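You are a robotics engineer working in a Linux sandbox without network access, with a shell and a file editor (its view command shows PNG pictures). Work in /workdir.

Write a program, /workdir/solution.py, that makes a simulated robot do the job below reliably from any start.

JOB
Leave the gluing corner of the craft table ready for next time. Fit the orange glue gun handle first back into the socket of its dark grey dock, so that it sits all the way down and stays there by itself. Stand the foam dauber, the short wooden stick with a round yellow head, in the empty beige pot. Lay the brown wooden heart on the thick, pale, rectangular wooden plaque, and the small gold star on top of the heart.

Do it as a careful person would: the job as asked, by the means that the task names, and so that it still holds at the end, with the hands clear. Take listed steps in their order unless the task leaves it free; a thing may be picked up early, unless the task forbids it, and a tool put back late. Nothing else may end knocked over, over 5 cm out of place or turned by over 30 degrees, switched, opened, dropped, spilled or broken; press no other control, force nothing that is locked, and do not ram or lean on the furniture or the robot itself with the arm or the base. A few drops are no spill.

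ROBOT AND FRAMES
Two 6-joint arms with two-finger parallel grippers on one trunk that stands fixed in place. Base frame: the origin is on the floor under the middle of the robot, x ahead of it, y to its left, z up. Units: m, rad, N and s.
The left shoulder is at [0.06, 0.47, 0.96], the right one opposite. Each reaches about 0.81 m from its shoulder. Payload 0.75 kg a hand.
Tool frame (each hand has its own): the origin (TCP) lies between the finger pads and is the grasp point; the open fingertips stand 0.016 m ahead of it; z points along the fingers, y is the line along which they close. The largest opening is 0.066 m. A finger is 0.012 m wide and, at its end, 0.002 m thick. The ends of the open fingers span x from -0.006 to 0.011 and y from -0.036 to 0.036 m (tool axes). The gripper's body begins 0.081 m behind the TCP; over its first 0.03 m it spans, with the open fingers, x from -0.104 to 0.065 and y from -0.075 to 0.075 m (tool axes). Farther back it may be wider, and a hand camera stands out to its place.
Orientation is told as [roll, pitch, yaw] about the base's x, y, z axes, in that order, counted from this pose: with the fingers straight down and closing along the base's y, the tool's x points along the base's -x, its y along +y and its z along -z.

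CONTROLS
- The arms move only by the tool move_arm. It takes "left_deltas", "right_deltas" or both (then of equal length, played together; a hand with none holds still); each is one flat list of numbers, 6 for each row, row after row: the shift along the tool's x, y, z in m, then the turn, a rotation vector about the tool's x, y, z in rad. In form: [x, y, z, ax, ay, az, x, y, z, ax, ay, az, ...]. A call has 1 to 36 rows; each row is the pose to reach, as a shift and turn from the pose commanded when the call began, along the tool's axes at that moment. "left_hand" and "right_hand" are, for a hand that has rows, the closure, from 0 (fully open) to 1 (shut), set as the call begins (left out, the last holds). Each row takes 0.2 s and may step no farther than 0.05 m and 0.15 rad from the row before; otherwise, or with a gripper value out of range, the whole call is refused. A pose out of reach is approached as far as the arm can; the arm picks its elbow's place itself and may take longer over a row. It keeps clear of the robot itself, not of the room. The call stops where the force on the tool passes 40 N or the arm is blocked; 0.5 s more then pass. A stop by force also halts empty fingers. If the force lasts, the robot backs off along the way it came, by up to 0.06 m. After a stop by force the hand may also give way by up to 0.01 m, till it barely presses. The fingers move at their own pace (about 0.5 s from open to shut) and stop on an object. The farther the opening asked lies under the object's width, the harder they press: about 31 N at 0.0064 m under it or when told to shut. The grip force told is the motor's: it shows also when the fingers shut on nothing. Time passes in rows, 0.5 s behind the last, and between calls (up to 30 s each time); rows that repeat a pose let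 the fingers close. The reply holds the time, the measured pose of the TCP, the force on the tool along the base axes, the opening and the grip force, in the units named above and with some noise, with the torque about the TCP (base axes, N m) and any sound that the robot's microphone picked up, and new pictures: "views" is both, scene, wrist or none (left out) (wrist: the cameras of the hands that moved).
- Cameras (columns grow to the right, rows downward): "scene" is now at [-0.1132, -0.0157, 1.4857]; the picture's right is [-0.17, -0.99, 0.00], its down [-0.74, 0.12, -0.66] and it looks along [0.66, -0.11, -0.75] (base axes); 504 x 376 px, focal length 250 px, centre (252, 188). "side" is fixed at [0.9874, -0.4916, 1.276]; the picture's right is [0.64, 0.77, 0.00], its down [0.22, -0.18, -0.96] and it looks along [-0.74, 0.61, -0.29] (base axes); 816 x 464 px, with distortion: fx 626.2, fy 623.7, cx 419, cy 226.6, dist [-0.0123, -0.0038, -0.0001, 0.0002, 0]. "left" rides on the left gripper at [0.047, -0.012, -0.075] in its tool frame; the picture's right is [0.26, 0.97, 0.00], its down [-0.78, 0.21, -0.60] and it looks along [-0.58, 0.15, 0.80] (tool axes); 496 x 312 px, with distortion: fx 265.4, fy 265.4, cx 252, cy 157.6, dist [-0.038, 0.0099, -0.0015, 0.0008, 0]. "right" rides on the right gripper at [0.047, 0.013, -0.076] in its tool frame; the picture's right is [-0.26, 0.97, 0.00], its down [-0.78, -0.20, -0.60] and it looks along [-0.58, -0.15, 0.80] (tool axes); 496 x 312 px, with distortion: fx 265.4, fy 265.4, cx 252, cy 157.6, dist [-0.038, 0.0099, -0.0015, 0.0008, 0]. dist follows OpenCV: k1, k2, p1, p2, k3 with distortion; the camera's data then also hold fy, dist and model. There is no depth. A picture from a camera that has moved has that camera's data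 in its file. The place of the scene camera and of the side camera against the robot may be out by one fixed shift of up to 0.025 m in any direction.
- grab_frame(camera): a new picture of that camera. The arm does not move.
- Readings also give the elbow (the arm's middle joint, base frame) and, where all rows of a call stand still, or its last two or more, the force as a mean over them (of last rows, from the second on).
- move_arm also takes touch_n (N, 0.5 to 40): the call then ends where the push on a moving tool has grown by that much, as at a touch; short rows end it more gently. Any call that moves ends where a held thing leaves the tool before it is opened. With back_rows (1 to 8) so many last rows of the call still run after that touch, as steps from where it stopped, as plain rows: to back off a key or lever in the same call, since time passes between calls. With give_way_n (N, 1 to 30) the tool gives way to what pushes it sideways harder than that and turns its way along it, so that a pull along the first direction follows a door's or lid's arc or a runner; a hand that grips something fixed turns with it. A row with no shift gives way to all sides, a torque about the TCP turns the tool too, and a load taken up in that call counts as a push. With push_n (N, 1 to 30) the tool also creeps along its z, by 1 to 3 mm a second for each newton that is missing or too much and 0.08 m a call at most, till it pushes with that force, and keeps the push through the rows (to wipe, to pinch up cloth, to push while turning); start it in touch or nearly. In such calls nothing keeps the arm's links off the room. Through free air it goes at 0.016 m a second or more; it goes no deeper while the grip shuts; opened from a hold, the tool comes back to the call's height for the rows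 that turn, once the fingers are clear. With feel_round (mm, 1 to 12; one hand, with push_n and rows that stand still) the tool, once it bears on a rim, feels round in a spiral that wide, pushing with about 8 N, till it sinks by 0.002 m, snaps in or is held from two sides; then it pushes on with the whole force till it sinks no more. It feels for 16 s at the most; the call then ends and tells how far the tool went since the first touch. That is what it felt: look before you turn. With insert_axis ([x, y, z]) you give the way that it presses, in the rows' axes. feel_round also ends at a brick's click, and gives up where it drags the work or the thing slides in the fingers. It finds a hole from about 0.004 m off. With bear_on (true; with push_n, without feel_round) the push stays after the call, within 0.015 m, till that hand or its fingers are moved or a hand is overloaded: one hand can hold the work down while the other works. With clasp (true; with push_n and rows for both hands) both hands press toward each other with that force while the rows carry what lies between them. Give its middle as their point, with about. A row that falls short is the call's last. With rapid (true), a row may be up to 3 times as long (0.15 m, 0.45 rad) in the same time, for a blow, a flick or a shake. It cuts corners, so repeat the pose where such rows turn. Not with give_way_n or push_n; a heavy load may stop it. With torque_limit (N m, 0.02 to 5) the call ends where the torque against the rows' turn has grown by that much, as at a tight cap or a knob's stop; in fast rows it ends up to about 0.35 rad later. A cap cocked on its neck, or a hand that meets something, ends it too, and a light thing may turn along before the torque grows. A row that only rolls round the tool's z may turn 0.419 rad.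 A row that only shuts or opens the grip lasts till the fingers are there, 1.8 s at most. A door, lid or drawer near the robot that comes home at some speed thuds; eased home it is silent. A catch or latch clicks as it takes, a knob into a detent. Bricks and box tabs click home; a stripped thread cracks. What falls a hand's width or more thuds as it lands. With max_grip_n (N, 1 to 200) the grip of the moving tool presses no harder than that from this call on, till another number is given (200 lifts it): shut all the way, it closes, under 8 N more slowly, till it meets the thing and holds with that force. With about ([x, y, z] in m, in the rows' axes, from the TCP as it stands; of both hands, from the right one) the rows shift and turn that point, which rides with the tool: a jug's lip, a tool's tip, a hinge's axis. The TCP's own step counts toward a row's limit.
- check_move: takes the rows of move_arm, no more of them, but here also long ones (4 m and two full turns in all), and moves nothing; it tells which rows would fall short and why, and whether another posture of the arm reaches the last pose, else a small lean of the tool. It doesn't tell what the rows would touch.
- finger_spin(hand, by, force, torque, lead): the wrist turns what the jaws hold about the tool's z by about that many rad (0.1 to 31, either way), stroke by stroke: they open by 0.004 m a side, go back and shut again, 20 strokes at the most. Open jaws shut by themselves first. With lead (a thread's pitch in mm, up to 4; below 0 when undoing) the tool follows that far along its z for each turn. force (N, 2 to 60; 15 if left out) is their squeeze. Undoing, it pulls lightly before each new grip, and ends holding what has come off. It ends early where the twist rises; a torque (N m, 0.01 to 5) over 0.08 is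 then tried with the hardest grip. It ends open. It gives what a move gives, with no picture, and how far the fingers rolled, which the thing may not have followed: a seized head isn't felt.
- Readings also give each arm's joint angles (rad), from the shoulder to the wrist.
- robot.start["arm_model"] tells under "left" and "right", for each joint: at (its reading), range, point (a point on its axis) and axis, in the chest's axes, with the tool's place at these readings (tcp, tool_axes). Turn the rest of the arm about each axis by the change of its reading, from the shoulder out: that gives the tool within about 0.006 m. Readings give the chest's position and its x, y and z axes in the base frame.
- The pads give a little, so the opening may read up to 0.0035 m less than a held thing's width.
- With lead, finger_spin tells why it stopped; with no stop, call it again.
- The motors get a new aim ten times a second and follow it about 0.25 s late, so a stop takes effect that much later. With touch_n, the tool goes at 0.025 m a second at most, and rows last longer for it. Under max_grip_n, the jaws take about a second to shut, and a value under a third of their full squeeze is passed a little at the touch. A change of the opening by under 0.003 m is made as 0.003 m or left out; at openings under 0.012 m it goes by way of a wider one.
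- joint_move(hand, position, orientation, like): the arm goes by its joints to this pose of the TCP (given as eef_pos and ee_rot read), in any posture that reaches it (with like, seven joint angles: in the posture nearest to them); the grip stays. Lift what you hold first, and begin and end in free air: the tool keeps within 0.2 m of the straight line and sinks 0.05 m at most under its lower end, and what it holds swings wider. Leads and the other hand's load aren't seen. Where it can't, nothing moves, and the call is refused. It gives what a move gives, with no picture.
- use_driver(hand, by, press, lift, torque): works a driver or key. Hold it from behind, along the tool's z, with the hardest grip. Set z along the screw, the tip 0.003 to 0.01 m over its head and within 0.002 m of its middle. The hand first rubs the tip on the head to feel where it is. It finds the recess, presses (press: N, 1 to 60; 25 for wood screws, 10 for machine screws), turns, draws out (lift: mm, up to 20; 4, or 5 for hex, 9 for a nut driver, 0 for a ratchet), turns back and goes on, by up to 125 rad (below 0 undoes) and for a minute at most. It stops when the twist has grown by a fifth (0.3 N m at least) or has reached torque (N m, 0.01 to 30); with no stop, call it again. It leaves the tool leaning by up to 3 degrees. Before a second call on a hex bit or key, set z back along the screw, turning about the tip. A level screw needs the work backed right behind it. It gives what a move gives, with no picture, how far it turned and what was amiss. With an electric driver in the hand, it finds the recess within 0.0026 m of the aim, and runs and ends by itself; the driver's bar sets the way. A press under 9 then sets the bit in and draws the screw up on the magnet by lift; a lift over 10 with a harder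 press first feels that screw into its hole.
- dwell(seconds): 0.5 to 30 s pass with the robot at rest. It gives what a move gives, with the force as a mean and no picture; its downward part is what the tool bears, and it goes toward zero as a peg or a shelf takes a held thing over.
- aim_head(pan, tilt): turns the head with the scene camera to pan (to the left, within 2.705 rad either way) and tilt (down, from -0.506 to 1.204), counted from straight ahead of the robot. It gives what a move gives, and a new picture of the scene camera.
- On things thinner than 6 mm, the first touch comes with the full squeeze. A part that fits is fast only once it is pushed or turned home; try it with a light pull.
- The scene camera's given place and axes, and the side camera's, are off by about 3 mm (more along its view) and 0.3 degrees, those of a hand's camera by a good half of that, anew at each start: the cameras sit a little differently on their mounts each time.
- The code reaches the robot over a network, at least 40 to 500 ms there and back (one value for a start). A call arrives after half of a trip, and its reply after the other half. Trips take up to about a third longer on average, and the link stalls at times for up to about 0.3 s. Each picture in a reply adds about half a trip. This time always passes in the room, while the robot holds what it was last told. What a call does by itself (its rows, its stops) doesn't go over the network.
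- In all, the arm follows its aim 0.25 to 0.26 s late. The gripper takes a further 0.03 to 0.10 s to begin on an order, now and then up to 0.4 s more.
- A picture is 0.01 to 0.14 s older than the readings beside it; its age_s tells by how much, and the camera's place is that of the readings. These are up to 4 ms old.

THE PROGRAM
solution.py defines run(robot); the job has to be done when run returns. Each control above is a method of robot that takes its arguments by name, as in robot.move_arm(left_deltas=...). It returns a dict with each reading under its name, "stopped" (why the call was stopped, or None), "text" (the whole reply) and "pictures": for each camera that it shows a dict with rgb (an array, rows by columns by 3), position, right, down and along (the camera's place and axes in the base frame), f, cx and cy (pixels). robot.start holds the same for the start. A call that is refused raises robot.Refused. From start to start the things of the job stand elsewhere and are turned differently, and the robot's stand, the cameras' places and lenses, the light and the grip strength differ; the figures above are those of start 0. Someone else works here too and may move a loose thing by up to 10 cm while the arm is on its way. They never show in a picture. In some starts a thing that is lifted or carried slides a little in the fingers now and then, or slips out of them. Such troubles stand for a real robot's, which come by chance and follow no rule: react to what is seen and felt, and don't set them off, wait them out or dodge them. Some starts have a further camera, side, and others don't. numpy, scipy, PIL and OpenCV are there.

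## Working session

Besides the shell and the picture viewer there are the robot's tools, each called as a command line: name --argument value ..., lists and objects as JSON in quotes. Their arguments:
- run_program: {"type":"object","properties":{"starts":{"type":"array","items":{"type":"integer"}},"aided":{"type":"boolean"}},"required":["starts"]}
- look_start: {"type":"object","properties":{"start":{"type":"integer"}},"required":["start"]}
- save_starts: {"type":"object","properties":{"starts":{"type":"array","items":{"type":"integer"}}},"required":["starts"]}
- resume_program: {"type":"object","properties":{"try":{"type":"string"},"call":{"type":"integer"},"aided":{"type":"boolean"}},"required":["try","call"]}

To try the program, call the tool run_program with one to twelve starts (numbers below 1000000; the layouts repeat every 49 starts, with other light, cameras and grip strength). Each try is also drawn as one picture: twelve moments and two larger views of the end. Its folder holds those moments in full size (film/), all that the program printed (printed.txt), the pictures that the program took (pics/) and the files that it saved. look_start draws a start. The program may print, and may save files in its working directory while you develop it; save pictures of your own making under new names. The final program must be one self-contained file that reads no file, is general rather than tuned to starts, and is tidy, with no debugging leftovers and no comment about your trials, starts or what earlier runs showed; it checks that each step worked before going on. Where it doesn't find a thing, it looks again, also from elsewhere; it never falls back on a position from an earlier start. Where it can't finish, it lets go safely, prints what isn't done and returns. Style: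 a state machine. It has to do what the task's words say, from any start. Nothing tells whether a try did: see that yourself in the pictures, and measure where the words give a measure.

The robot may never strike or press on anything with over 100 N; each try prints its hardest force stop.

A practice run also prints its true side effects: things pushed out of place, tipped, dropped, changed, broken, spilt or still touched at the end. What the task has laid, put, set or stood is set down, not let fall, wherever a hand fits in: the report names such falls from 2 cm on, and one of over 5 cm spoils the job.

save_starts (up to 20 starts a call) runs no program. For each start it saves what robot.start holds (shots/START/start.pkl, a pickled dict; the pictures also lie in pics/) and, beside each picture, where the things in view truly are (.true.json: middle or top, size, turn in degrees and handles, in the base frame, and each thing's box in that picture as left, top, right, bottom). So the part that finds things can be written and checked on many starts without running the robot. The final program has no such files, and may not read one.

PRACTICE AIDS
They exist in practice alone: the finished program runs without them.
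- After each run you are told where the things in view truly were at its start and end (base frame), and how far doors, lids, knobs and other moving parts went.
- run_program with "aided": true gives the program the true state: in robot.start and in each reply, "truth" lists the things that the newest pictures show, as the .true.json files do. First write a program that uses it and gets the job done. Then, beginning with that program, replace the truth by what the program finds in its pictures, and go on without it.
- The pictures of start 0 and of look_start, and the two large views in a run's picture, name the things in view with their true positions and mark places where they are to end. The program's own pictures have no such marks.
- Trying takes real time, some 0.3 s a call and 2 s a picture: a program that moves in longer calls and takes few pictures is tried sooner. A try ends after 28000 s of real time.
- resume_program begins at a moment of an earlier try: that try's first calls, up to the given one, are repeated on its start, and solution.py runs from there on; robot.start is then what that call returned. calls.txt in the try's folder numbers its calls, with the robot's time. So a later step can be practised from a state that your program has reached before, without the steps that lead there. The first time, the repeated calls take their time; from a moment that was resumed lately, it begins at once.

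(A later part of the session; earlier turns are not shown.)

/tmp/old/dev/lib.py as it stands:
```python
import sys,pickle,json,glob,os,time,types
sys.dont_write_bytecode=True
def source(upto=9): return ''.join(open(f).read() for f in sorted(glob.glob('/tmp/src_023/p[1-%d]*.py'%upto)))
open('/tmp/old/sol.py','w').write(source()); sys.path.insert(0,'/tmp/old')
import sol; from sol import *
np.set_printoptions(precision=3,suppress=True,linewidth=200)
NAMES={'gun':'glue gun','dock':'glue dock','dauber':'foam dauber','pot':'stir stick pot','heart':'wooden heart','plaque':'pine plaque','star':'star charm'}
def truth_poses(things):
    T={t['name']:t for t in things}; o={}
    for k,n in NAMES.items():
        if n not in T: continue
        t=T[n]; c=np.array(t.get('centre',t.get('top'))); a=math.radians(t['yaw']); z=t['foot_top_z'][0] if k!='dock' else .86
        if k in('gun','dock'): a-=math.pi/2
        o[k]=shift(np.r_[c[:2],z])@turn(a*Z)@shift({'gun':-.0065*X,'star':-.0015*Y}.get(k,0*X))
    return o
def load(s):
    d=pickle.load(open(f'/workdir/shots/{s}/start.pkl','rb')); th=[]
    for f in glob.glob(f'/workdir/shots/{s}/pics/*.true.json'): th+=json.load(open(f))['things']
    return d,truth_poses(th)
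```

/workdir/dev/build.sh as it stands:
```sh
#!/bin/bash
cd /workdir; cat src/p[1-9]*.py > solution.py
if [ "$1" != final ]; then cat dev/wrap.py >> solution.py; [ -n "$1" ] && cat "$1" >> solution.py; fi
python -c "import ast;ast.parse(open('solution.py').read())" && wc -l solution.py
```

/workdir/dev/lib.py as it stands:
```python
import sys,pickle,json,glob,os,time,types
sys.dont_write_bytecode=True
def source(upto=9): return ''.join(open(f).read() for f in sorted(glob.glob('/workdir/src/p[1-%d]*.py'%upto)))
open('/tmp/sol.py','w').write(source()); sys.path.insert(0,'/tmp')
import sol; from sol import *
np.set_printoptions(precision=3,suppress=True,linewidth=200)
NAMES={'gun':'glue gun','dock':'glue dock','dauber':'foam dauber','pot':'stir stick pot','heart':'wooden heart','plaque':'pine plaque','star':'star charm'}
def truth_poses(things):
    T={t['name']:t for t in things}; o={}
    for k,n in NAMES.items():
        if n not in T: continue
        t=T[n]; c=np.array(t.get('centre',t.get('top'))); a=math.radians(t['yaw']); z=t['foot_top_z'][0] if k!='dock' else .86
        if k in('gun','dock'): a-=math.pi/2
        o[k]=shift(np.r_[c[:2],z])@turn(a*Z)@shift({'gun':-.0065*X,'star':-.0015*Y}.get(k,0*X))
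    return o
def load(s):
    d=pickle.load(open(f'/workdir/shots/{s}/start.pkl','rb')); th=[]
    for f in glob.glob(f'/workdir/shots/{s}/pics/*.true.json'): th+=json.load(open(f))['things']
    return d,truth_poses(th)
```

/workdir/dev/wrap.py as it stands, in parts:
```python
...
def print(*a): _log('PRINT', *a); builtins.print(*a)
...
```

```bash
cd /workdir; cat src/p7_job.py
```

```text
# ---------------------------------------------------------------------------------- the job

State = enum.Enum('State', 'SURVEY PLAN SEARCH PUSH REACH GRIP DRAG CARRY HAND_OVER LOWER RELEASE '
                           'RECOVER SET_ASIDE INSPECT FINISH')
MOST_TRANSITIONS, MOST_PICKS, MOST_SEARCHES, MOST_LOWERINGS, MOST_HANDOVERS, MOST_INSPECTIONS = 300, 14, 4, 4, 4, 3


class Job:
    """The state machine. Each state is a method that returns the next one."""

    def __init__(self, robot):
        self.world = World(robot.start)
        self.driver = Driver(robot, self.world)
        self.step = self.leg = self.next_leg = self.shove = self.seat = self.origin = self.steady_width = None
        self.fallen, self.given_up, self.views, self.watched_from = set(), set(), {}, []
        self.shunned = {step.thing: [] for step in STEPS}
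        self.count = Counter()

    def run(self, state=State.SURVEY):
        for _ in range(MOST_TRANSITIONS):
            if state is State.FINISH:
                break
            state = self.attempt(getattr(self, state.name.lower())) or State.RECOVER
        self.finish()

    @staticmethod
    def attempt(action, *arguments):
        """The result of an action, or None if it meets with a setback or can't be worked out from what is known."""
        try:
            return action(*arguments)
        except (Setback, LookupError, ValueError) as setback:
            print(f'{action.__name__}: {setback}')
            return None

    # Looking.

    def look(self, camera, wanted):
        """Takes a picture; returns the things that it bears out, and those that have moved or are gone.

        A flat thing shows too faintly to be called gone unless it is looked for.
        """
        world, before = self.world, self.world.things()
        view = self.views[camera] = self.driver.picture(camera)
        seen = world.see(view, wanted, self.fallen)
        changed = {name for name in world.known - seen - set(world.holder)
                   if (world.is_gone(view, name, 0.25) if name in wanted
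                       else SHAPES[name].height > 0.03 and world.is_gone(view, name))}
        for name in seen - set(world.holder):
            if name not in before or norm(world.thing(name)[:3, 3] - before[name][:3, 3]) > 0.025:
                changed.add(name)
            elif camera != 'scene' and world.evidence(view, name).is_plain(name):
                world.confirmed.add(name)
        world.confirmed -= changed
        return seen, changed

    def free_hands(self, target):
        """The empty hands, the nearer first."""
        return sorted(set(SIDES) - set(self.world.holder.values()), key=lambda side: norm(SHOULDER[side] - target))

    def aim_hand(self, side, target, distance, elevation, avoid=()):
        """Points a hand's camera at a point; returns whether it found a way to."""
        for tool in itertools.islice(viewpoints(self.world, side, target, distance, elevation, avoid), 3):
            goal = joint_angles(side, tool)
            if find_route(Clutter(self.world, side), self.world.joints(side), goal, OPEN):
                self.driver.travel(side, goal, **{f'{side}_hand': 0.0})
                return True
        return False

    def look_at(self, target, wanted, distance=0.27, avoid=()):
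        """Looks at a point with whichever free hand can; returns what look does, and the direction of view."""
        for side in self.free_hands(target):
            if OTHER[side] not in self.world.holder.values():
                self.driver.park(OTHER[side])
            if self.aim_hand(side, target, distance, 55, avoid):
                return *self.look(side, wanted), unit(target - self.world.tool(side)[:3, 3])
        return set(), set(), Z

    def watchers(self, target):
        """The cameras that watch a held thing: the other hand's, aimed from a new side, or the head's; and its own."""
        side = self.leg.side
        if not self.aim_hand(OTHER[side], target, 0.27 if self.step.rim else 0.23, 35, self.watched_from):
            return ['scene', side]
        self.watched_from.append(unit(target - self.world.tool(OTHER[side])[:3, 3]))
        return [OTHER[side], side]

    def may_have_slid(self):
        """Whether the hold has not been seen to be steady, or the fingers tell that it has changed since."""
        return self.steady_width is None or abs(self.world.opening[self.leg.side] - self.steady_width) > 0.0004

    def watch(self, cameras, wanted):
        """Looks at the held thing with these cameras; returns whether they bear out how it is held."""
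        world, name = self.world, self.step.thing
        before = world.in_hand(name)
        world.may_slide(name, 2.0 if self.may_have_slid() else 0.6)
        for camera in cameras:
            self.look(camera, wanted)
        borne_out = world.check_hold([self.views[camera] for camera in cameras], name)
        turned = norm(difference(world.in_hand(name), before)[3:]) > 10 * DEG
        self.steady_width = None if turned else world.opening[self.leg.side]
        return borne_out

    def watch_from_aside(self):
        name = self.step.thing
        return self.watch(self.watchers(apply(self.world.thing(name), SHAPES[name].middle)), {name})

    def confirm(self, name):
        """Checks a thing from close by, from up to three directions; forgets it if it isn't there."""
        world, tried, misses = self.world, [], 0
        while name in world.known - world.confirmed and len(tried) < 3 and misses < 2:
            target = apply(world.thing(name), SHAPES[name].middle)
            seen, changed, direction = self.look_at(target, {name}, 0.19 + SHAPES[name].extent, tried)
            tried.append(direction)
            misses += name in changed - seen
        if name not in world.confirmed:
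            world.known.discard(name)
        return name in world.confirmed

    def missing(self):
        """The things whose places aren't sure, and that are still worth seeking."""
        needed = {'dock', *(name for step in self.open_steps()[:1] for name in (step.thing, step.support))}
        return [name for name in SHAPES if not self.world.is_sure(name)
                and self.count['searches', name] < (MOST_SEARCHES if name in needed else 1)]

    def overview(self):
        """Looks with the head, the free hands out of its way."""
        for side in self.free_hands(Z):
            self.driver.park(side)
        return self.look('scene', set(SHAPES) - set(self.world.holder))

    # Judging.

    def is_done(self, step):
        world = self.world
        if not {step.thing, step.support} <= world.known or step.thing in world.holder:
            return False
        on_support = inv(world.thing(step.support)) @ world.thing(step.thing)
        off, (sideways, height, tilt) = on_support[:3, 3] - step.seat, step.play
        return (norm(off[:2]) < sideways and abs(off[2]) < height and on_support[2, 2] > math.cos(tilt * DEG)
                and (step.thing != 'gun' or on_support[0, 0] > 0.9))

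    def open_steps(self):
        return [step for step in STEPS if not self.is_done(step) and step.thing not in self.given_up]

    def goal(self):
        """Where the held thing is to end, by the latest that is known of its support."""
        return self.seat if self.leg.relay else self.world.thing(self.step.support) @ self.seat

    def backed_off_freely(self, side, tool, opening, most):
        """The tool pose backed off as far as the arm and the things around allow, up to the most."""
        clutter = Clutter(self.world, side)
        for distance in np.arange(most, 0.03, -0.015):
            pose = backed_off(tool, distance)
            if np.isfinite(strain(side, pose, 0.03)) and clutter.gap_at(pose, opening) > 0.012:
                return pose
        return backed_off(tool, 0.04)

    # The states.

    def survey(self):
        for side in SIDES:
            self.driver.park(side)
        self.driver.call('aim_head', pan=0.0, tilt=0.85)
        self.overview()
        for side in SIDES:
            target = np.r_[np.mean(WORK_AREA, 0), TABLE] + 0.15 * SHOULDER[side] * Y - 0.04 * X
            if self.aim_hand(side, target, 0.34, 60):
                self.look(side, set(SHAPES))
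            self.driver.park(side)
        return State.PLAN

    def plan(self):
        if self.missing():
            return State.SEARCH
        if not self.open_steps():
            return State.INSPECT
        step = self.step = self.open_steps()[0]
        self.count['picks', step.thing] += 1
        if ({step.thing, step.support} <= self.world.known and step.support not in self.given_up
                and self.count['picks', step.thing] <= MOST_PICKS):
            planner = CarryPlanner(self.world, step, self.shunned[step.thing])
            askew = SHAPES[step.thing].is_flat and self.world.thing(step.thing)[2, 2] < math.cos(8 * DEG)
            self.shove = planner.plan_push() if askew else None
            self.leg = None if self.shove else planner.plan()
            if self.leg:
                return State.REACH
            self.shove = self.shove or planner.plan_push()
            if self.shove:
                return State.PUSH
        self.given_up.add(step.thing)
        return State.PLAN

    def search(self):
        """Finds a missing thing: where it was last, with the head, then all over the table's corner."""
        world, name = self.world, self.missing()[0]
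        last = world.thing(name)[:3, 3] if name in world.base else np.r_[np.mean(WORK_AREA, 0), TABLE]
        if not self.confirm(name):
            self.count['searches', name] += 1
            self.overview()
            places = sorted(world.table_points(0.13, 0.0), key=lambda place: norm(place - last))
            for target in [last, *places[:10]]:
                if self.confirm(name):
                    break
                self.look_at(target, {name}, avoid=[-Z] * (self.count['searches', name] % 2 == 0))
                self.fallen |= {name} & set(GRASPS)
        if self.confirm(name):
            self.count['searches', name] = 0
        return State.CARRY if world.holder else State.PLAN

    def push(self):
        """Shifts a thing that leans on another, or that can't be grasped where it is."""
        world, name, (side, start, stroke) = self.world, self.step.thing, self.shove
        planned = world.thing(name)
        tool = planned @ start
        self.driver.park(OTHER[side])
        far = self.backed_off_freely(side, tool, OPEN, 0.12)
        self.driver.travel(side, joint_angles(side, far), **{f'{side}_hand': 0.0})
        self.look(side, {name})
        self.driver.set_fingers(side, 0.0)
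        self.driver.arrive(side, backed_off(tool, 0.035), GENTLE, 0.004, 0.005)
        _, changed = self.look(side, {name})
        moved = difference(world.thing(name), planned)[:3]
        if not changed and norm(moved) < 0.01:
            tool = shift(moved) @ tool
            self.driver.arrive(side, tool, SLOW, 0.003, 0.0015)
            self.driver.slide(side, shift(stroke) @ tool, SLOW, learn=False)
            world.put(name, shift(PUSH * unit(stroke)) @ world.thing(name), TUMBLED)
            world.confirmed.discard(name)
            self.fallen.add(name)
        self.driver.slide(side, self.backed_off_freely(side, world.tool(side), 0.0, 0.1), GENTLE)
        return State.PLAN

    def reach(self):
        self.driver.park(OTHER[self.leg.side])
        return State.GRIP if self.close_in(self.leg) else State.PLAN

    def close_in(self, leg):
        """Brings the open fingers round the thing by stages; draws back and says no if it has been moved meanwhile."""
        world, name, side, grasp = self.world, self.step.thing, leg.side, leg.grasp
        planned, entry = world.thing(name), entry_pose(name, IDENTITY, grasp)
        far = self.backed_off_freely(side, planned @ entry, OPEN, 0.15)
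        self.driver.travel(side, joint_angles(side, far), **{f'{side}_hand': 0.0})
        stages = [(backed_off(planned @ entry, 0.065), GENTLE, 0.008, 0.005),
                  (backed_off(planned @ entry, 0.028), GENTLE, 0.003, 0.005),
                  (backed_off(planned @ entry, 0.009), SLOW, 0.002, 0.005)]
        stages += [(planned @ entry, SLOW, 0.003, 0.0022)] * (name == 'heart')
        for stage, (pose, *care) in enumerate(stages):
            seen, changed = self.look(side, {name})
            moved = difference(world.thing(name), planned)
            lost = stage > 1 and name not in seen
            if changed or lost or norm(moved[:3]) > 0.012 or norm(moved[3:]) > 12 * DEG:
                if lost:
                    world.confirmed.discard(name)
                    self.shunned[name].append((side, grasp))
                self.driver.slide(side, far, GENTLE)
                return False
            self.driver.arrive(side, world.thing(name) @ inv(planned) @ pose, *care,
                               **{f'{side}_hand': float(1 - GRASPS[name].opening / OPEN)})
        target = world.thing(name) @ grasp
        if name == 'star':
            self.driver.slide(side, shift(-0.001 * Z) @ target, SLOW, learn=False)
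        elif norm(self.driver.arrive(side, target, SLOW, 0.003, 0.0022)) > 0.006:
            raise Setback(f'the fingers are held up on their way round the {name}')
        return True

    def grip(self):
        self.origin = self.world.thing(self.step.thing)
        self.take(self.leg)
        self.count['handovers'] = 0
        if self.leg.dragged:
            return State.DRAG
        if self.origin[2, 2] > 0.9:
            self.steady_width = self.world.opening[self.leg.side]
        self.lift()
        return State.CARRY

    def take(self, leg):
        """Shuts the fingers on the thing and checks the hold by their width."""
        world, name, side, grasps = self.world, self.step.thing, leg.side, GRASPS[self.step.thing]
        thing = world.thing(name)
        self.driver.set_fingers(side, 0.0, grasps.force)
        if name == 'star' and 0.001 < world.opening[side] < 0.007:
            self.topple(side)
        if not grasps.widths[0] < world.opening[side] < grasps.widths[1]:
            self.shunned[name].append((side, leg.grasp))
            self.fallen.add(name)
            raise Setback(f'the fingers have shut to {world.opening[side]:.3f} m, which does not fit the {name}')
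        in_hand = inv(world.tool(side)) @ thing
        world.hold(name, side, shift(-(in_hand @ leg.grasp)[1, 3] * Y) @ in_hand)
        self.fallen.discard(name)
        self.leg, self.count['lowerings'], self.watched_from, self.steady_width = leg, 0, [], None

    def topple(self, side):
        """Tips over a flat thing that stands on its edge between the fingers."""
        self.driver.set_fingers(side, 0.016)
        self.driver.slide(side, shift(0.014 * Z) @ self.world.tool(side), SLOW)
        self.driver.slide(side, self.world.tool(side) @ shift(0.016 * Y), SLOW)

    def lift(self):
        """Raises the held thing straight up, clear of its support's rim if it is near that."""
        world, side, step = self.world, self.leg.side, self.step
        thing, support = world.thing(step.thing), world.thing(step.support)
        near = norm(thing[:2, 3] - support[:2, 3]) < 0.035
        top = support[2, 3] + step.seat[2] + step.rim + HOVER if near else TABLE + 0.035
        rise = max(top - apply(thing, SHAPES[step.thing].solids.corners)[:, 2].min(), 0.005)
        self.driver.slide(side, shift(rise * Z) @ world.tool(side), 0.6 * GENTLE)

    def steady(self):
        """While a held thing may have sagged in the fingers, looks at it and lifts it clear anew."""
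        for _ in range(3):
            if self.may_have_slid():
                self.watch_from_aside()
                self.lift()

    def drag(self):
        """Draws the held thing over the table to its stop, or as far as it comes."""
        world, name = self.world, self.step.thing
        self.attempt(self.driver.slide, self.leg.side, self.leg.stop @ inv(world.in_hand(name)), SLOW)
        self.seat = world.thing(name)
        return State.RELEASE

    def carry(self):
        """Takes the held thing to just over its place, or else to where the other hand can take over."""
        world, step, side = self.world, self.step, self.leg.side
        if self.missing():
            return State.SEARCH
        self.count['lowerings'] += 1
        if self.count['lowerings'] > 2 * MOST_LOWERINGS:
            return State.SET_ASIDE
        if SHAPES[step.thing].is_flat:
            self.watch([side], {step.thing})
        else:
            self.steady()
        self.driver.park(OTHER[side])
        planner = CarryPlanner(world, step, self.shunned[step.thing])
        grasp = inv(world.in_hand(step.thing))
        goal = planner.end_of(self.leg, grasp)
        if goal is None and step.thing == 'gun' and self.count['handovers'] < MOST_HANDOVERS:
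            self.count['handovers'] += 1
            meeting, self.next_leg = planner.handover(side, grasp)
            if self.next_leg:
                self.driver.travel(side, joint_angles(side, meeting @ grasp))
                return State.HAND_OVER
        if goal is None or step.support not in world.known or self.count['lowerings'] > MOST_LOWERINGS:
            self.shunned[step.thing].append(self.leg[:2])
            goal = planner.best_stop(side, grasp, self.origin)
            self.leg = self.leg._replace(stop=goal)
        self.seat = goal if self.leg.relay else inv(planner.support) @ goal
        rise = 0.04 if self.leg.relay else step.rim + HOVER
        self.driver.travel(side, joint_angles(side, shift(rise * Z) @ goal @ grasp))
        return State.LOWER

    def hand_over(self):
        """Passes the held thing to the other hand, unless it has turned in the fingers on its way."""
        giver = self.leg.side
        if self.watch_from_aside() and not self.may_have_slid() and self.close_in(self.next_leg):
            self.take(self.next_leg)
            self.let_go(giver)
        return State.CARRY

    def lower(self):
        """Sets the held thing down by stages, watched by its own hand and by the other, or else by the head."""
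        world, step, side = self.world, self.step, self.leg.side
        name, planned, rim = step.thing, self.goal(), 0.0 if self.leg.relay else step.rim
        wanted = {name} if self.leg.relay else {name, step.support}
        target, tight = apply(planned, min(SHAPES[name].height, 0.08) / 2 * Z) + rim * Z, rim and name == 'gun'
        tolerance = 0.006 if self.leg.relay else 0.0015 if tight else 0.003
        for stage, (height, leeway) in enumerate(((0.016, 2.5), (0.008, 1.5), (0.003, 1 if rim else 1.5))):
            if stage == 0 or stage == 1 and tight:
                cameras = self.watchers(target)
            if not self.watch(cameras, wanted) and self.count['lowerings'] < 3:
                raise Setback(f'the pictures do not show how the {name} is held')
            if wanted.intersection(self.missing()) or norm(self.goal()[:3, 3] - planned[:3, 3]) > 0.015:
                self.lift()
                return State.CARRY
            self.hold_over(rim + height + 0.002 * (rim > 0), leeway * tolerance)
        if rim:
            self.driver.slide(side, self.tool_over(rim - 0.012), SLOW, learn=False)
            if world.thing(name)[2, 3] > self.goal()[2, 3] + rim - 0.005:
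                raise Setback(f'the {name} has caught on the rim')
        if rim > 0.03:
            self.hold_over(0.012, 0.003, 0.6 * GENTLE)
        for depth in (0.002, 0.005):
            self.driver.slide(side, self.tool_over(-depth), SLOW, learn=False)
            if world.thing(name)[2, 3] < self.goal()[2, 3] + 0.0015:
                break
        if world.thing(name)[2, 3] > self.goal()[2, 3] + 0.007:
            raise Setback(f'the {name} does not go all the way down')
        return State.RELEASE

    def tool_over(self, height):
        """The tool's pose that has the held thing at this height over its goal."""
        return shift(height * Z) @ self.goal() @ inv(self.world.in_hand(self.step.thing))

    def hold_over(self, height, tolerance, pace=SLOW):
        origin = self.world.in_hand(self.step.thing)[:3, 3]
        self.driver.arrive(self.leg.side, self.tool_over(height), pace, tolerance, 0.004, origin)

    def release(self):
        """Opens the fingers, draws back and looks at the result."""
        world, name, side = self.world, self.step.thing, self.leg.side
        held, goal = world.thing(name), self.goal()
        yaw = difference(held, goal)[5]
        world.put(name, nudge(goal, np.r_[held[:2, 3] - goal[:2, 3], 0, 0, 0, yaw]), SET_DOWN)
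        world.confirmed.discard(name)
        if goal[2, 2] < 0.9:
            self.fallen.add(name)
        self.let_go(side)
        if norm(world.q[OTHER[side]] - PARKED) > 0.2:
            self.look(OTHER[side], {name})
        self.look(side, {name})
        self.confirm(name)
        return State.PLAN

    def let_go(self, side):
        """Opens the fingers and takes them off the thing the way they came."""
        world, name = self.world, self.step.thing
        self.driver.set_fingers(side, GRASPS[name].release)
        tool = entry_pose(name, world.thing(name), world.tool(side))
        if name == 'heart':
            self.driver.slide(side, shift(0.004 * Z) @ tool, SLOW)
        self.driver.slide(side, backed_off(tool, 0.035), 0.6 * GENTLE)
        self.driver.slide(side, self.backed_off_freely(side, tool, OPEN, 0.13), GENTLE, **{f'{side}_hand': 0.0})

    def recover(self):
        """Gets the working hand free again: with its thing, if it still has it."""
        world = self.world
        self.count['recoveries'] += 1
        if self.count['recoveries'] > 30:
            return State.FINISH
        for name, side in list(world.holder.items()):
            if world.opening[side] < GRASPS[name].widths[0]:
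                world.put(name, shift(np.r_[world.thing(name)[:2, 3], TABLE]), NEWLY_FOUND)
                world.known.discard(name)
                self.fallen.add(name)
        for side in self.free_hands(Z):
            self.draw_back(side)
        if world.holder:
            self.lift()
            return State.CARRY
        world.confirmed -= {self.step.thing} if self.step else set()
        return State.PLAN if world.overview else State.SURVEY

    def set_aside(self):
        """Gives up a carry: lets go of the thing on a free place, or else straight below."""
        world = self.world
        for name, side in list(world.holder.items()):
            if self.attempt(self.put_back, name, side) is None:
                self.attempt(self.put_down, side)
            world.put(name, world.thing(name), TUMBLED)
            world.confirmed.discard(name)
            self.fallen.add(name)
            self.attempt(self.driver.set_fingers, side, GRASPS[name].release)
        for side in SIDES:
            self.attempt(self.draw_back, side)
        return State.PLAN

    def put_back(self, name, side):
        """Lowers a held thing onto a free place on the table; returns its pose there."""
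        world = self.world
        goal = CarryPlanner(world, self.step).best_stop(side, inv(world.in_hand(name)), self.origin)
        tool = goal @ inv(world.in_hand(name))
        self.lift()
        self.driver.park(OTHER[side])
        self.driver.travel(side, joint_angles(side, shift(0.04 * Z) @ tool))
        self.driver.arrive(side, tool, SLOW, 0.005, 0.003)
        return goal

    def put_down(self, side):
        """Lowers a held thing straight down onto whatever lies under it."""
        clutter, tool, opening = Clutter(self.world, side), self.world.tool(side), self.world.opening[side]
        poses = (shift(-drop * Z) @ tool for drop in np.arange(0, tool[2, 3] - TABLE, 0.003))
        self.driver.slide(side, next((T for T in poses if clutter.gap_at(T, opening, 0.0) < 0.001), tool), SLOW)

    def draw_back(self, side):
        """Opens an empty hand and takes it away from the things and from the other hand."""
        tool = self.world.tool(side)
        if tool[2, 3] < TABLE + 0.2 or Clutter(self.world, side).gap_at(tool, self.world.opening[side]) < 0.03:
            self.driver.set_fingers(side, GRASPS[self.step.thing].release if self.step else OPEN)
            self.driver.slide(side, self.backed_off_freely(side, tool, OPEN, 0.1), 0.6 * GENTLE)

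    def inspect(self):
        """With the hands clear, checks that what was done still holds."""
        self.count['inspections'] += 1
        self.overview()
        again = (self.open_steps() or self.missing()) and self.count['inspections'] < MOST_INSPECTIONS
        return State.PLAN if again else State.FINISH

    def finish(self):
        """Leaves the hands empty and clear, and says what isn't done."""
        self.set_aside()
        for side in SIDES:
            self.attempt(self.driver.park, side)
        undone = [step.words for step in STEPS if not self.is_done(step)]
        print('Not done: ' + '; '.join(undone) + '.' if undone else 'The gluing corner is ready.')


def run(robot):
    Job(robot).run()
```

```bash
cd /workdir; dev/build.sh; python dev/fake.py 2 2>&1 | tail -2; dev/build.sh final; python -c "import solution; print(solution.run)"; grep -nE "#" solution.py | cut -c1-170; sed -n 1,45p solution.py; python -m pyflakes solution.py 2>&1 | head
```

```text
2503 solution.py
The gluing corner is ready.
2 calls 165 pics 63 robot 291s cpu 15s
2391 solution.py
<function run at 0x7f20fef9b4c0>
19:# ---------------------------------------------------------------------------------- geometry
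23:TABLE = 0.86                                # height of the craft table
24:WORK_AREA = ((0.24, -0.38), (0.76, 0.38))   # the part of it that lies before the robot
131:# ---------------------------------------------------------------------------------- the arms
140:STRETCHED = 0.95   # with the elbow straighter than this, the joints' friction alone may read as a force stop
216:# ---------------------------------------------------------------------------------- the things
218:# Ranges of log brightness, log red/green and log green/blue, each against the table's colour.
219:# Further sets of ranges are for the look of a surface that mirrors the light or lies in shadow.
250:        self.rests = [np.eye(4)]   # the ways in which it can be set down
251:        self.props = []            # and further ways in which it may end up after a fall
426:# A step puts a thing on a support, with its origin at seat in the support's frame. On its way there it
427:# passes a rim of that height over the seat. It counts as done within a play: sideways, in height and in tilt.
428:# The dauber shows only its tip from the pot, so its play takes in every pose that is not outside the pot.
436:HOVER = 0.022   # how far over the rim a thing arrives
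439:# What else than the table a thing may be found on, and how high.
445:# The table's fittings, in the dock's frame: the corner of its top, the racks with cards and seals,
446:# and the spaces of the tall tools and of the dock's cord.
454:# ---------------------------------------------------------------------------------- grasps
456:# Tool poses in a thing's frame, their costs, and the shifts from which the fingers slide in level;
457:# the openings to come and to go with; the range of widths that a good hold reads; and the squeeze.
460:LOOSE = 1000   # added to the cost of a grasp that is good only for dragging
555:# ---------------------------------------------------------------------------------- pictures
775:# ---------------------------------------------------------------------------------- the filter
794:# The three edges of a finger that its own camera sees against the room.
812:# Under the first score a thing is gone; over the second it is seen; over the third it is accepted at a new place.
869:    # Poses, at the present state or at another one.
928:    # What happens to things.
947:    # Pictures.
1282:# ---------------------------------------------------------------------------------- planning
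1285:SAFE_HEIGHT = 0.11   # at which an empty hand passes over things that may have been moved unseen
1286:RELAY_COST = 2.0     # of setting a thing down on the way, to take it anew
1287:HANDOVER_COST = 4.0  # of passing it from hand to hand
1291:# A push: a hand, its tool's pose against the thing at the start, and its stroke.
1745:# ---------------------------------------------------------------------------------- moving
1747:FAST, GENTLE, SLOW = 0.036, 0.016, 0.006                  # metres a row
1748:GUN_SAG = np.array([0, 0.011, 0.0015, 0, 0.001, 0])       # of the joints under the gun's weight
1856:        for k in reversed(range(len(path) - 1)):   # a joint can't follow reversals that are small against its friction
1894:# ---------------------------------------------------------------------------------- the job
1928:    # Looking.
2023:    # Judging.
2050:    # The states.
"""Tidies the gluing corner: gun into its dock, dauber into its pot, heart on the plaque, star on the heart.

The things are found by matching their known shapes to the edges and colours in the pictures.
One Kalman filter holds their poses together with the errors of the arms and cameras.
A state machine (class Job) takes the steps in order and checks each by touch and by sight.
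"""
import copy
import enum
import itertools
import math
from collections import Counter, namedtuple

import cv2
import numpy as np
from numpy.linalg import inv, norm
from scipy.spatial import ConvexHull, cKDTree
from scipy.spatial.transform import Rotation

# ---------------------------------------------------------------------------------- geometry

X, Y, Z = np.eye(3)
DEG = math.pi / 180
TABLE = 0.86                                # height of the craft table
WORK_AREA = ((0.24, -0.38), (0.76, 0.38))   # the part of it that lies before the robot
SIDES = ('left', 'right')
OTHER = {'left': 'right', 'right': 'left'}


def unit(v):
    return v / np.maximum(norm(v, axis=-1, keepdims=True), 1e-12)


def turn(vector):
    """The pose that turns by a rotation vector."""
    T = np.eye(4)
    T[:3, :3] = cv2.Rodrigues(np.array(vector, float))[0]
    return T


def shift(vector):
    T = np.eye(4)
    T[:3, 3] = vector
    return T
python3.13: No module named pyflakes
```

```bash
cd /workdir; cat src/p6_motion.py; grep -niE "trial|start [0-9]|earlier|debug|todo|seed" solution.py
```

```text
# ---------------------------------------------------------------------------------- moving

FAST, GENTLE, SLOW = 0.036, 0.016, 0.006                  # metres a row
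GUN_SAG = np.array([0, 0.011, 0.0015, 0, 0.001, 0])       # of the joints under the gun's weight


class Setback(Exception):
    """A step didn't go as planned."""


class Lag:
    """How far each joint's reading trails its command: by a sag, and by friction against the way it last turned."""

    def __init__(self):
        friction = np.array([0.003, 0.019, 0.007, 0.003, 0.005, 0.004])
        self.mean = np.c_[[0, 0.008, 0, 0, 0.002, 0], friction]
        self.P = np.array([np.diag([0.006, 0.3 * play]) ** 2 for play in friction])
        self.heading = np.zeros(6)

    def at(self, heading):
        return self.mean[:, 0] - heading * self.mean[:, 1]

    def learn(self, lag, wanted, moved):
        """Takes in the lag after a move; a joint that has stuck has more friction than its lag shows."""
        stuck = (abs(wanted) > 0.002) & (moved / np.where(wanted, wanted, 1) < 0.3)
        self.P[:, 0, 0] += 0.0015 ** 2 + (0.02 * norm(wanted)) ** 2
        H = np.c_[np.ones(6), -self.heading]
        PH = np.einsum('jab,jb->ja', self.P, H)
        gain = PH / ((H * PH).sum(1) + np.where(abs(wanted) > 0.002, 0.002, 0.01) ** 2)[:, None]
        self.mean += gain * (lag - 0.003 * stuck * self.heading - self.at(self.heading))[:, None]
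        self.mean[:, 1] = np.clip(self.mean[:, 1], 0, 0.03)
        self.P -= gain[:, :, None] * PH[:, None, :]


def by_turns(start, path):
    """Shoulder and elbow of a stretched arm take turns in a short move in which they would work against each other."""
    shoulder, elbow = (path[-1] - start)[1:3]
    if path[-1][2] > STRETCHED or shoulder * elbow >= 0 or abs(elbow) > 0.12 or norm(path[-1] - start) > 0.25:
        return path
    raised = start + min(shoulder, 0) * np.array([0, 1, 0, 0, -1, 0]) + min(elbow, 0) * np.array([0, 0, 1, 0, -1, 0])
    slack = 0.004 * np.array([0, -1, -1, 0, 2, 0])
    return joint_path([start, start + slack, raised + slack, raised, path[-1]], 0.004)


class Driver:
    """Moves the arms to true poses, making up for the sag and the friction of their joints."""

    def __init__(self, robot, world):
        self.robot, self.world = robot, world
        self.aim = {side: world.q[side].copy() for side in SIDES}
        self.lag = {side: Lag() for side in SIDES}

    def call(self, control, **arguments):
        try:
            reply = getattr(self.robot, control)(**arguments)
        except self.robot.Refused as refusal:
            raise Setback(f'{control} was refused: {refusal}') from refusal
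        if 'left_eef_pos' in reply:
            self.world.read(reply)
        return reply

    def picture(self, camera):
        """A picture together with fresh readings."""
        side = camera if camera in SIDES else next(iter(self.world.holder.values()), 'left')
        reply = self.send(side, [self.aim[side]], views='wrist' if camera in SIDES else 'scene')
        return View(camera, reply['pictures'][camera])

    def send(self, side, aims, **options):
        """One call that commands these joint angles, a row for each."""
        origin = inv(tool_pose(side, self.aim[side]))
        rows = [difference(origin @ tool_pose(side, q), IDENTITY) for q in aims]
        reply = self.call('move_arm', **{f'{side}_deltas': np.ravel(rows).tolist()}, **options)
        self.aim[side] = aims[-1]
        trouble = reply['stopped'] or ('out of reach' in reply['text'] and 'out of reach')
        if trouble:
            self.aim[side], self.lag[side] = self.world.q[side].copy(), Lag()
            raise Setback(f'the {side} arm was stopped: {trouble}')
        for name, holder in self.world.holder.items():
            if f'{holder}_hand' not in options and self.world.opening[holder] < GRASPS[name].widths[0]:
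                raise Setback(f'the {name} has slipped out')
        return reply

    def follow(self, side, path, pace, learn=True, **options):
        """Moves the joint readings along a finely spaced path, easing in and out."""
        lag, start, sag = self.lag[side], self.world.q[side], GUN_SAG * (self.world.holder.get('gun') == side)
        path, aims = by_turns(start, path), [self.aim[side]]
        for before, q in zip([start, *path], path):
            lag.heading = np.clip(lag.heading + (q - before) / 0.002, -1, 1)
            aims.append(q - sag - lag.at(lag.heading))
        poses = [tool_pose(side, q) for q in aims]
        steps = np.array([difference(a, b) for a, b in zip(poses[1:], poses)])
        effort = np.maximum(norm(steps[:, :3], axis=1) / pace, norm(steps[:, 3:], axis=1) / min(4 * pace, 0.115))
        marks = np.r_[0, np.cumsum(effort + 1e-9)]
        paces = np.minimum(np.convolve(np.ones(math.ceil(marks[-1])), [0.3, 0.4, 0.3]), 1)
        times = np.cumsum(paces) / paces.sum() * marks[-1]
        rows = np.array([np.interp(times, marks, column) for column in np.transpose(aims)]).T
        rows = np.vstack([rows, rows[-1], rows[-1]])
        for chunk in np.array_split(rows, math.ceil(len(rows) / 24)):
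            self.send(side, chunk, **options)
        if learn:
            lag.learn(self.world.q[side] - self.aim[side] - sag, path[-1] - start, self.world.q[side] - start)

    def travel(self, side, goal, **options):
        """Goes by a free route to true joint angles."""
        world = self.world
        clutter = Clutter(world, side)
        vias = find_route(clutter, world.joints(side), goal, world.opening[side] if clutter.held else OPEN)
        if vias is None:
            raise Setback(f'there is no free way for the {side} arm')
        path = joint_path(vias, 0.02) + world.q[side] - world.joints(side)
        play = 0.5 * self.lag[side].mean[:, 1]
        for k in reversed(range(len(path) - 1)):   # a joint can't follow reversals that are small against its friction
            path[k] = np.clip(path[k + 1], path[k] - play, path[k] + play)
        self.follow(side, path, 0.7 * FAST if clutter.held else FAST, **options)

    def slide(self, side, target, pace, **options):
        """Goes in a straight line to a true tool pose, as far as the joints allow."""
        start = self.world.tool(side)
        step = difference(target, start)
        count = int(max(norm(step[:3]) / 0.005, norm(step[3:]) / 0.03)) + 1
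        poses = np.array([nudge(start, step * (k + 1) / count) for k in range(count)])
        limits = JOINT_LIMITS + [[-0.14], [0.14]]
        self.follow(side, np.clip(self.world.readings_for(side, poses), *limits), pace, **options)

    def arrive(self, side, target, pace, sideways, upright, point=PAD, **options):
        """Slides to a pose and corrects until a point of the tool is within both tolerances; returns what it is off."""
        if not np.isfinite(strain(side, target, 0.11)):
            raise Setback(f'the {side} arm would be overstretched')
        heights = []
        for _ in range(4):
            self.slide(side, target, pace, **options)
            error = apply(self.world.tool(side), point) - apply(target, point)
            heights.append(error[2])
            if norm(error[:2]) < sideways and abs(error[2]) < upright:
                break
            if min(heights) > 0.005 and sum(heights[1:]) > 0.013:
                self.lag[side] = Lag()
                raise Setback(f'the {side} hand is held up by something under it')
            pace, options = SLOW, {}
        return error

    def set_fingers(self, side, opening, force=200):
        self.send(side, [self.aim[side]] * 5, **{f'{side}_hand': float(1 - opening / OPEN)}, max_grip_n=force)

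    def park(self, side):
        if norm(self.world.q[side] - PARKED) > 0.2:
            self.travel(side, PARKED, learn=False, **{f'{side}_hand': 0.0})


633:    def sample_table(self, points, earlier):
634:        """Takes the table's colour and the strength of its grain from points on it, or else from an earlier view."""
641:        elif earlier:
642:            self.table_colour, self.grain = earlier
1112:            trial = start.fork()
1113:            trial.fit(view, names, (6, 5, 4, 3, 2.5, 2, 2), self.x)
1114:            seen = [name for name in names if trial.evidence(view, name).score > SCORES[name][1]]
1119:            self.x, self.P = trial.x, trial.P
1140:    def trials(self, view, name, poses, covariance, needed):
1146:            trial = self.fork()
1147:            trial.put(name, pose, covariance)
1148:            trial.fit_afresh(view, name, 0.008 if covariance is TUMBLED else 0.004)
1149:            evidence = trial.evidence(view, name)
1152:            stays = name in self.confirmed and is_near(trial.thing(name), self.thing(name), 0.012, 15 * DEG)
1154:            if shown and score > needed and not trial.overlaps(name):
1155:                yield score + 0.12 * stays, trial
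1157:    def adopt(self, trials):
1158:        """Goes over to the trial of most merit; returns whether there is one."""
1159:        if trials:
1160:            vars(self).update(vars(max(trials, key=lambda option: option[0])[1]))
1161:        return bool(trials)
1210:        trials, needed = [], SCORES[name][2]
1213:            trials += self.trials(view, name, [self.thing(name)], NEWLY_FOUND, needed)
1219:                    trials += self.trials(rest_of_view, name, poses, covariance, needed)
1220:        found = self.adopt(trials)
1231:        needed, trials = max(self.borne_out(views, name) + 0.08, SCORES[name][1]), []
1234:            trial = self.fork()
1235:            trial.hold(name, side, inv(self.tool(side)) @ pose)
1236:            trial.may_slide(name, 1.5)
1238:                trial.fit_afresh(view, name, 0.007)
1239:            step = difference(trial.thing(name), before)
1240:            merit = trial.borne_out(views, name) - 0.8 * norm(step[:3]) - 0.05 * norm(step[3:])
1241:            trials += [(merit, trial)] * bool(merit > needed)
1242:        return self.adopt(trials)
```

```bash
cd /workdir; grep -nE "\bguess|\bfit(s)?\b =|\brival|\bdraft" solution.py | head -20
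```

```text
706:        fits = [self.mean_of(self.colour_maps(), colour, spots[colours == colour], offsets) for colour in set(colours)]
```

```bash
cd /workdir; sed -i -E 's/\btrials\b/guesses/g; s/\btrial\b/guess/g' src/p4_world.py; dev/build.sh; python dev/fake.py 3 2>&1 | tail -2; dev/build.sh final; awk 'length>120' solution.py | wc -l; grep -ni "trial" solution.py; sed -n 1138,1162p solution.py; cp solution.py /tmp/final_a.py; md5sum solution.py
```

```text
2503 solution.py
The gluing corner is ready.
3 calls 139 pics 52 robot 245s cpu 10s
2391 solution.py
0
        self.fit(view, [name], np.linspace(reach, 2, round(doubt / 0.00067)))

    def guesses(self, view, name, poses, covariance, needed):
        """The states that result from fitting a thing at each of the poses, with their merits, if they score as needed.

        A thing that has been seen from close by is likelier to be where it was.
        """
        for pose in poses:
            guess = self.fork()
            guess.put(name, pose, covariance)
            guess.fit_afresh(view, name, 0.008 if covariance is TUMBLED else 0.004)
            evidence = guess.evidence(view, name)
            view.pose = self.camera(view, self.x)
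            score = evidence.score - 0.07 * (covariance is TUMBLED)
            stays = name in self.confirmed and is_near(guess.thing(name), self.thing(name), 0.012, 15 * DEG)
            shown = evidence.colour > 0.45 and evidence.share > 0.5 - 0.25 * stays
            if shown and score > needed and not guess.overlaps(name):
                yield score + 0.12 * stays, guess

    def adopt(self, guesses):
        """Goes over to the guess of most merit; returns whether there is one."""
        if guesses:
            vars(self).update(vars(max(guesses, key=lambda option: option[0])[1]))
        return bool(guesses)

14b8c405a97b153faebf5a064e9f8668  solution.py
```

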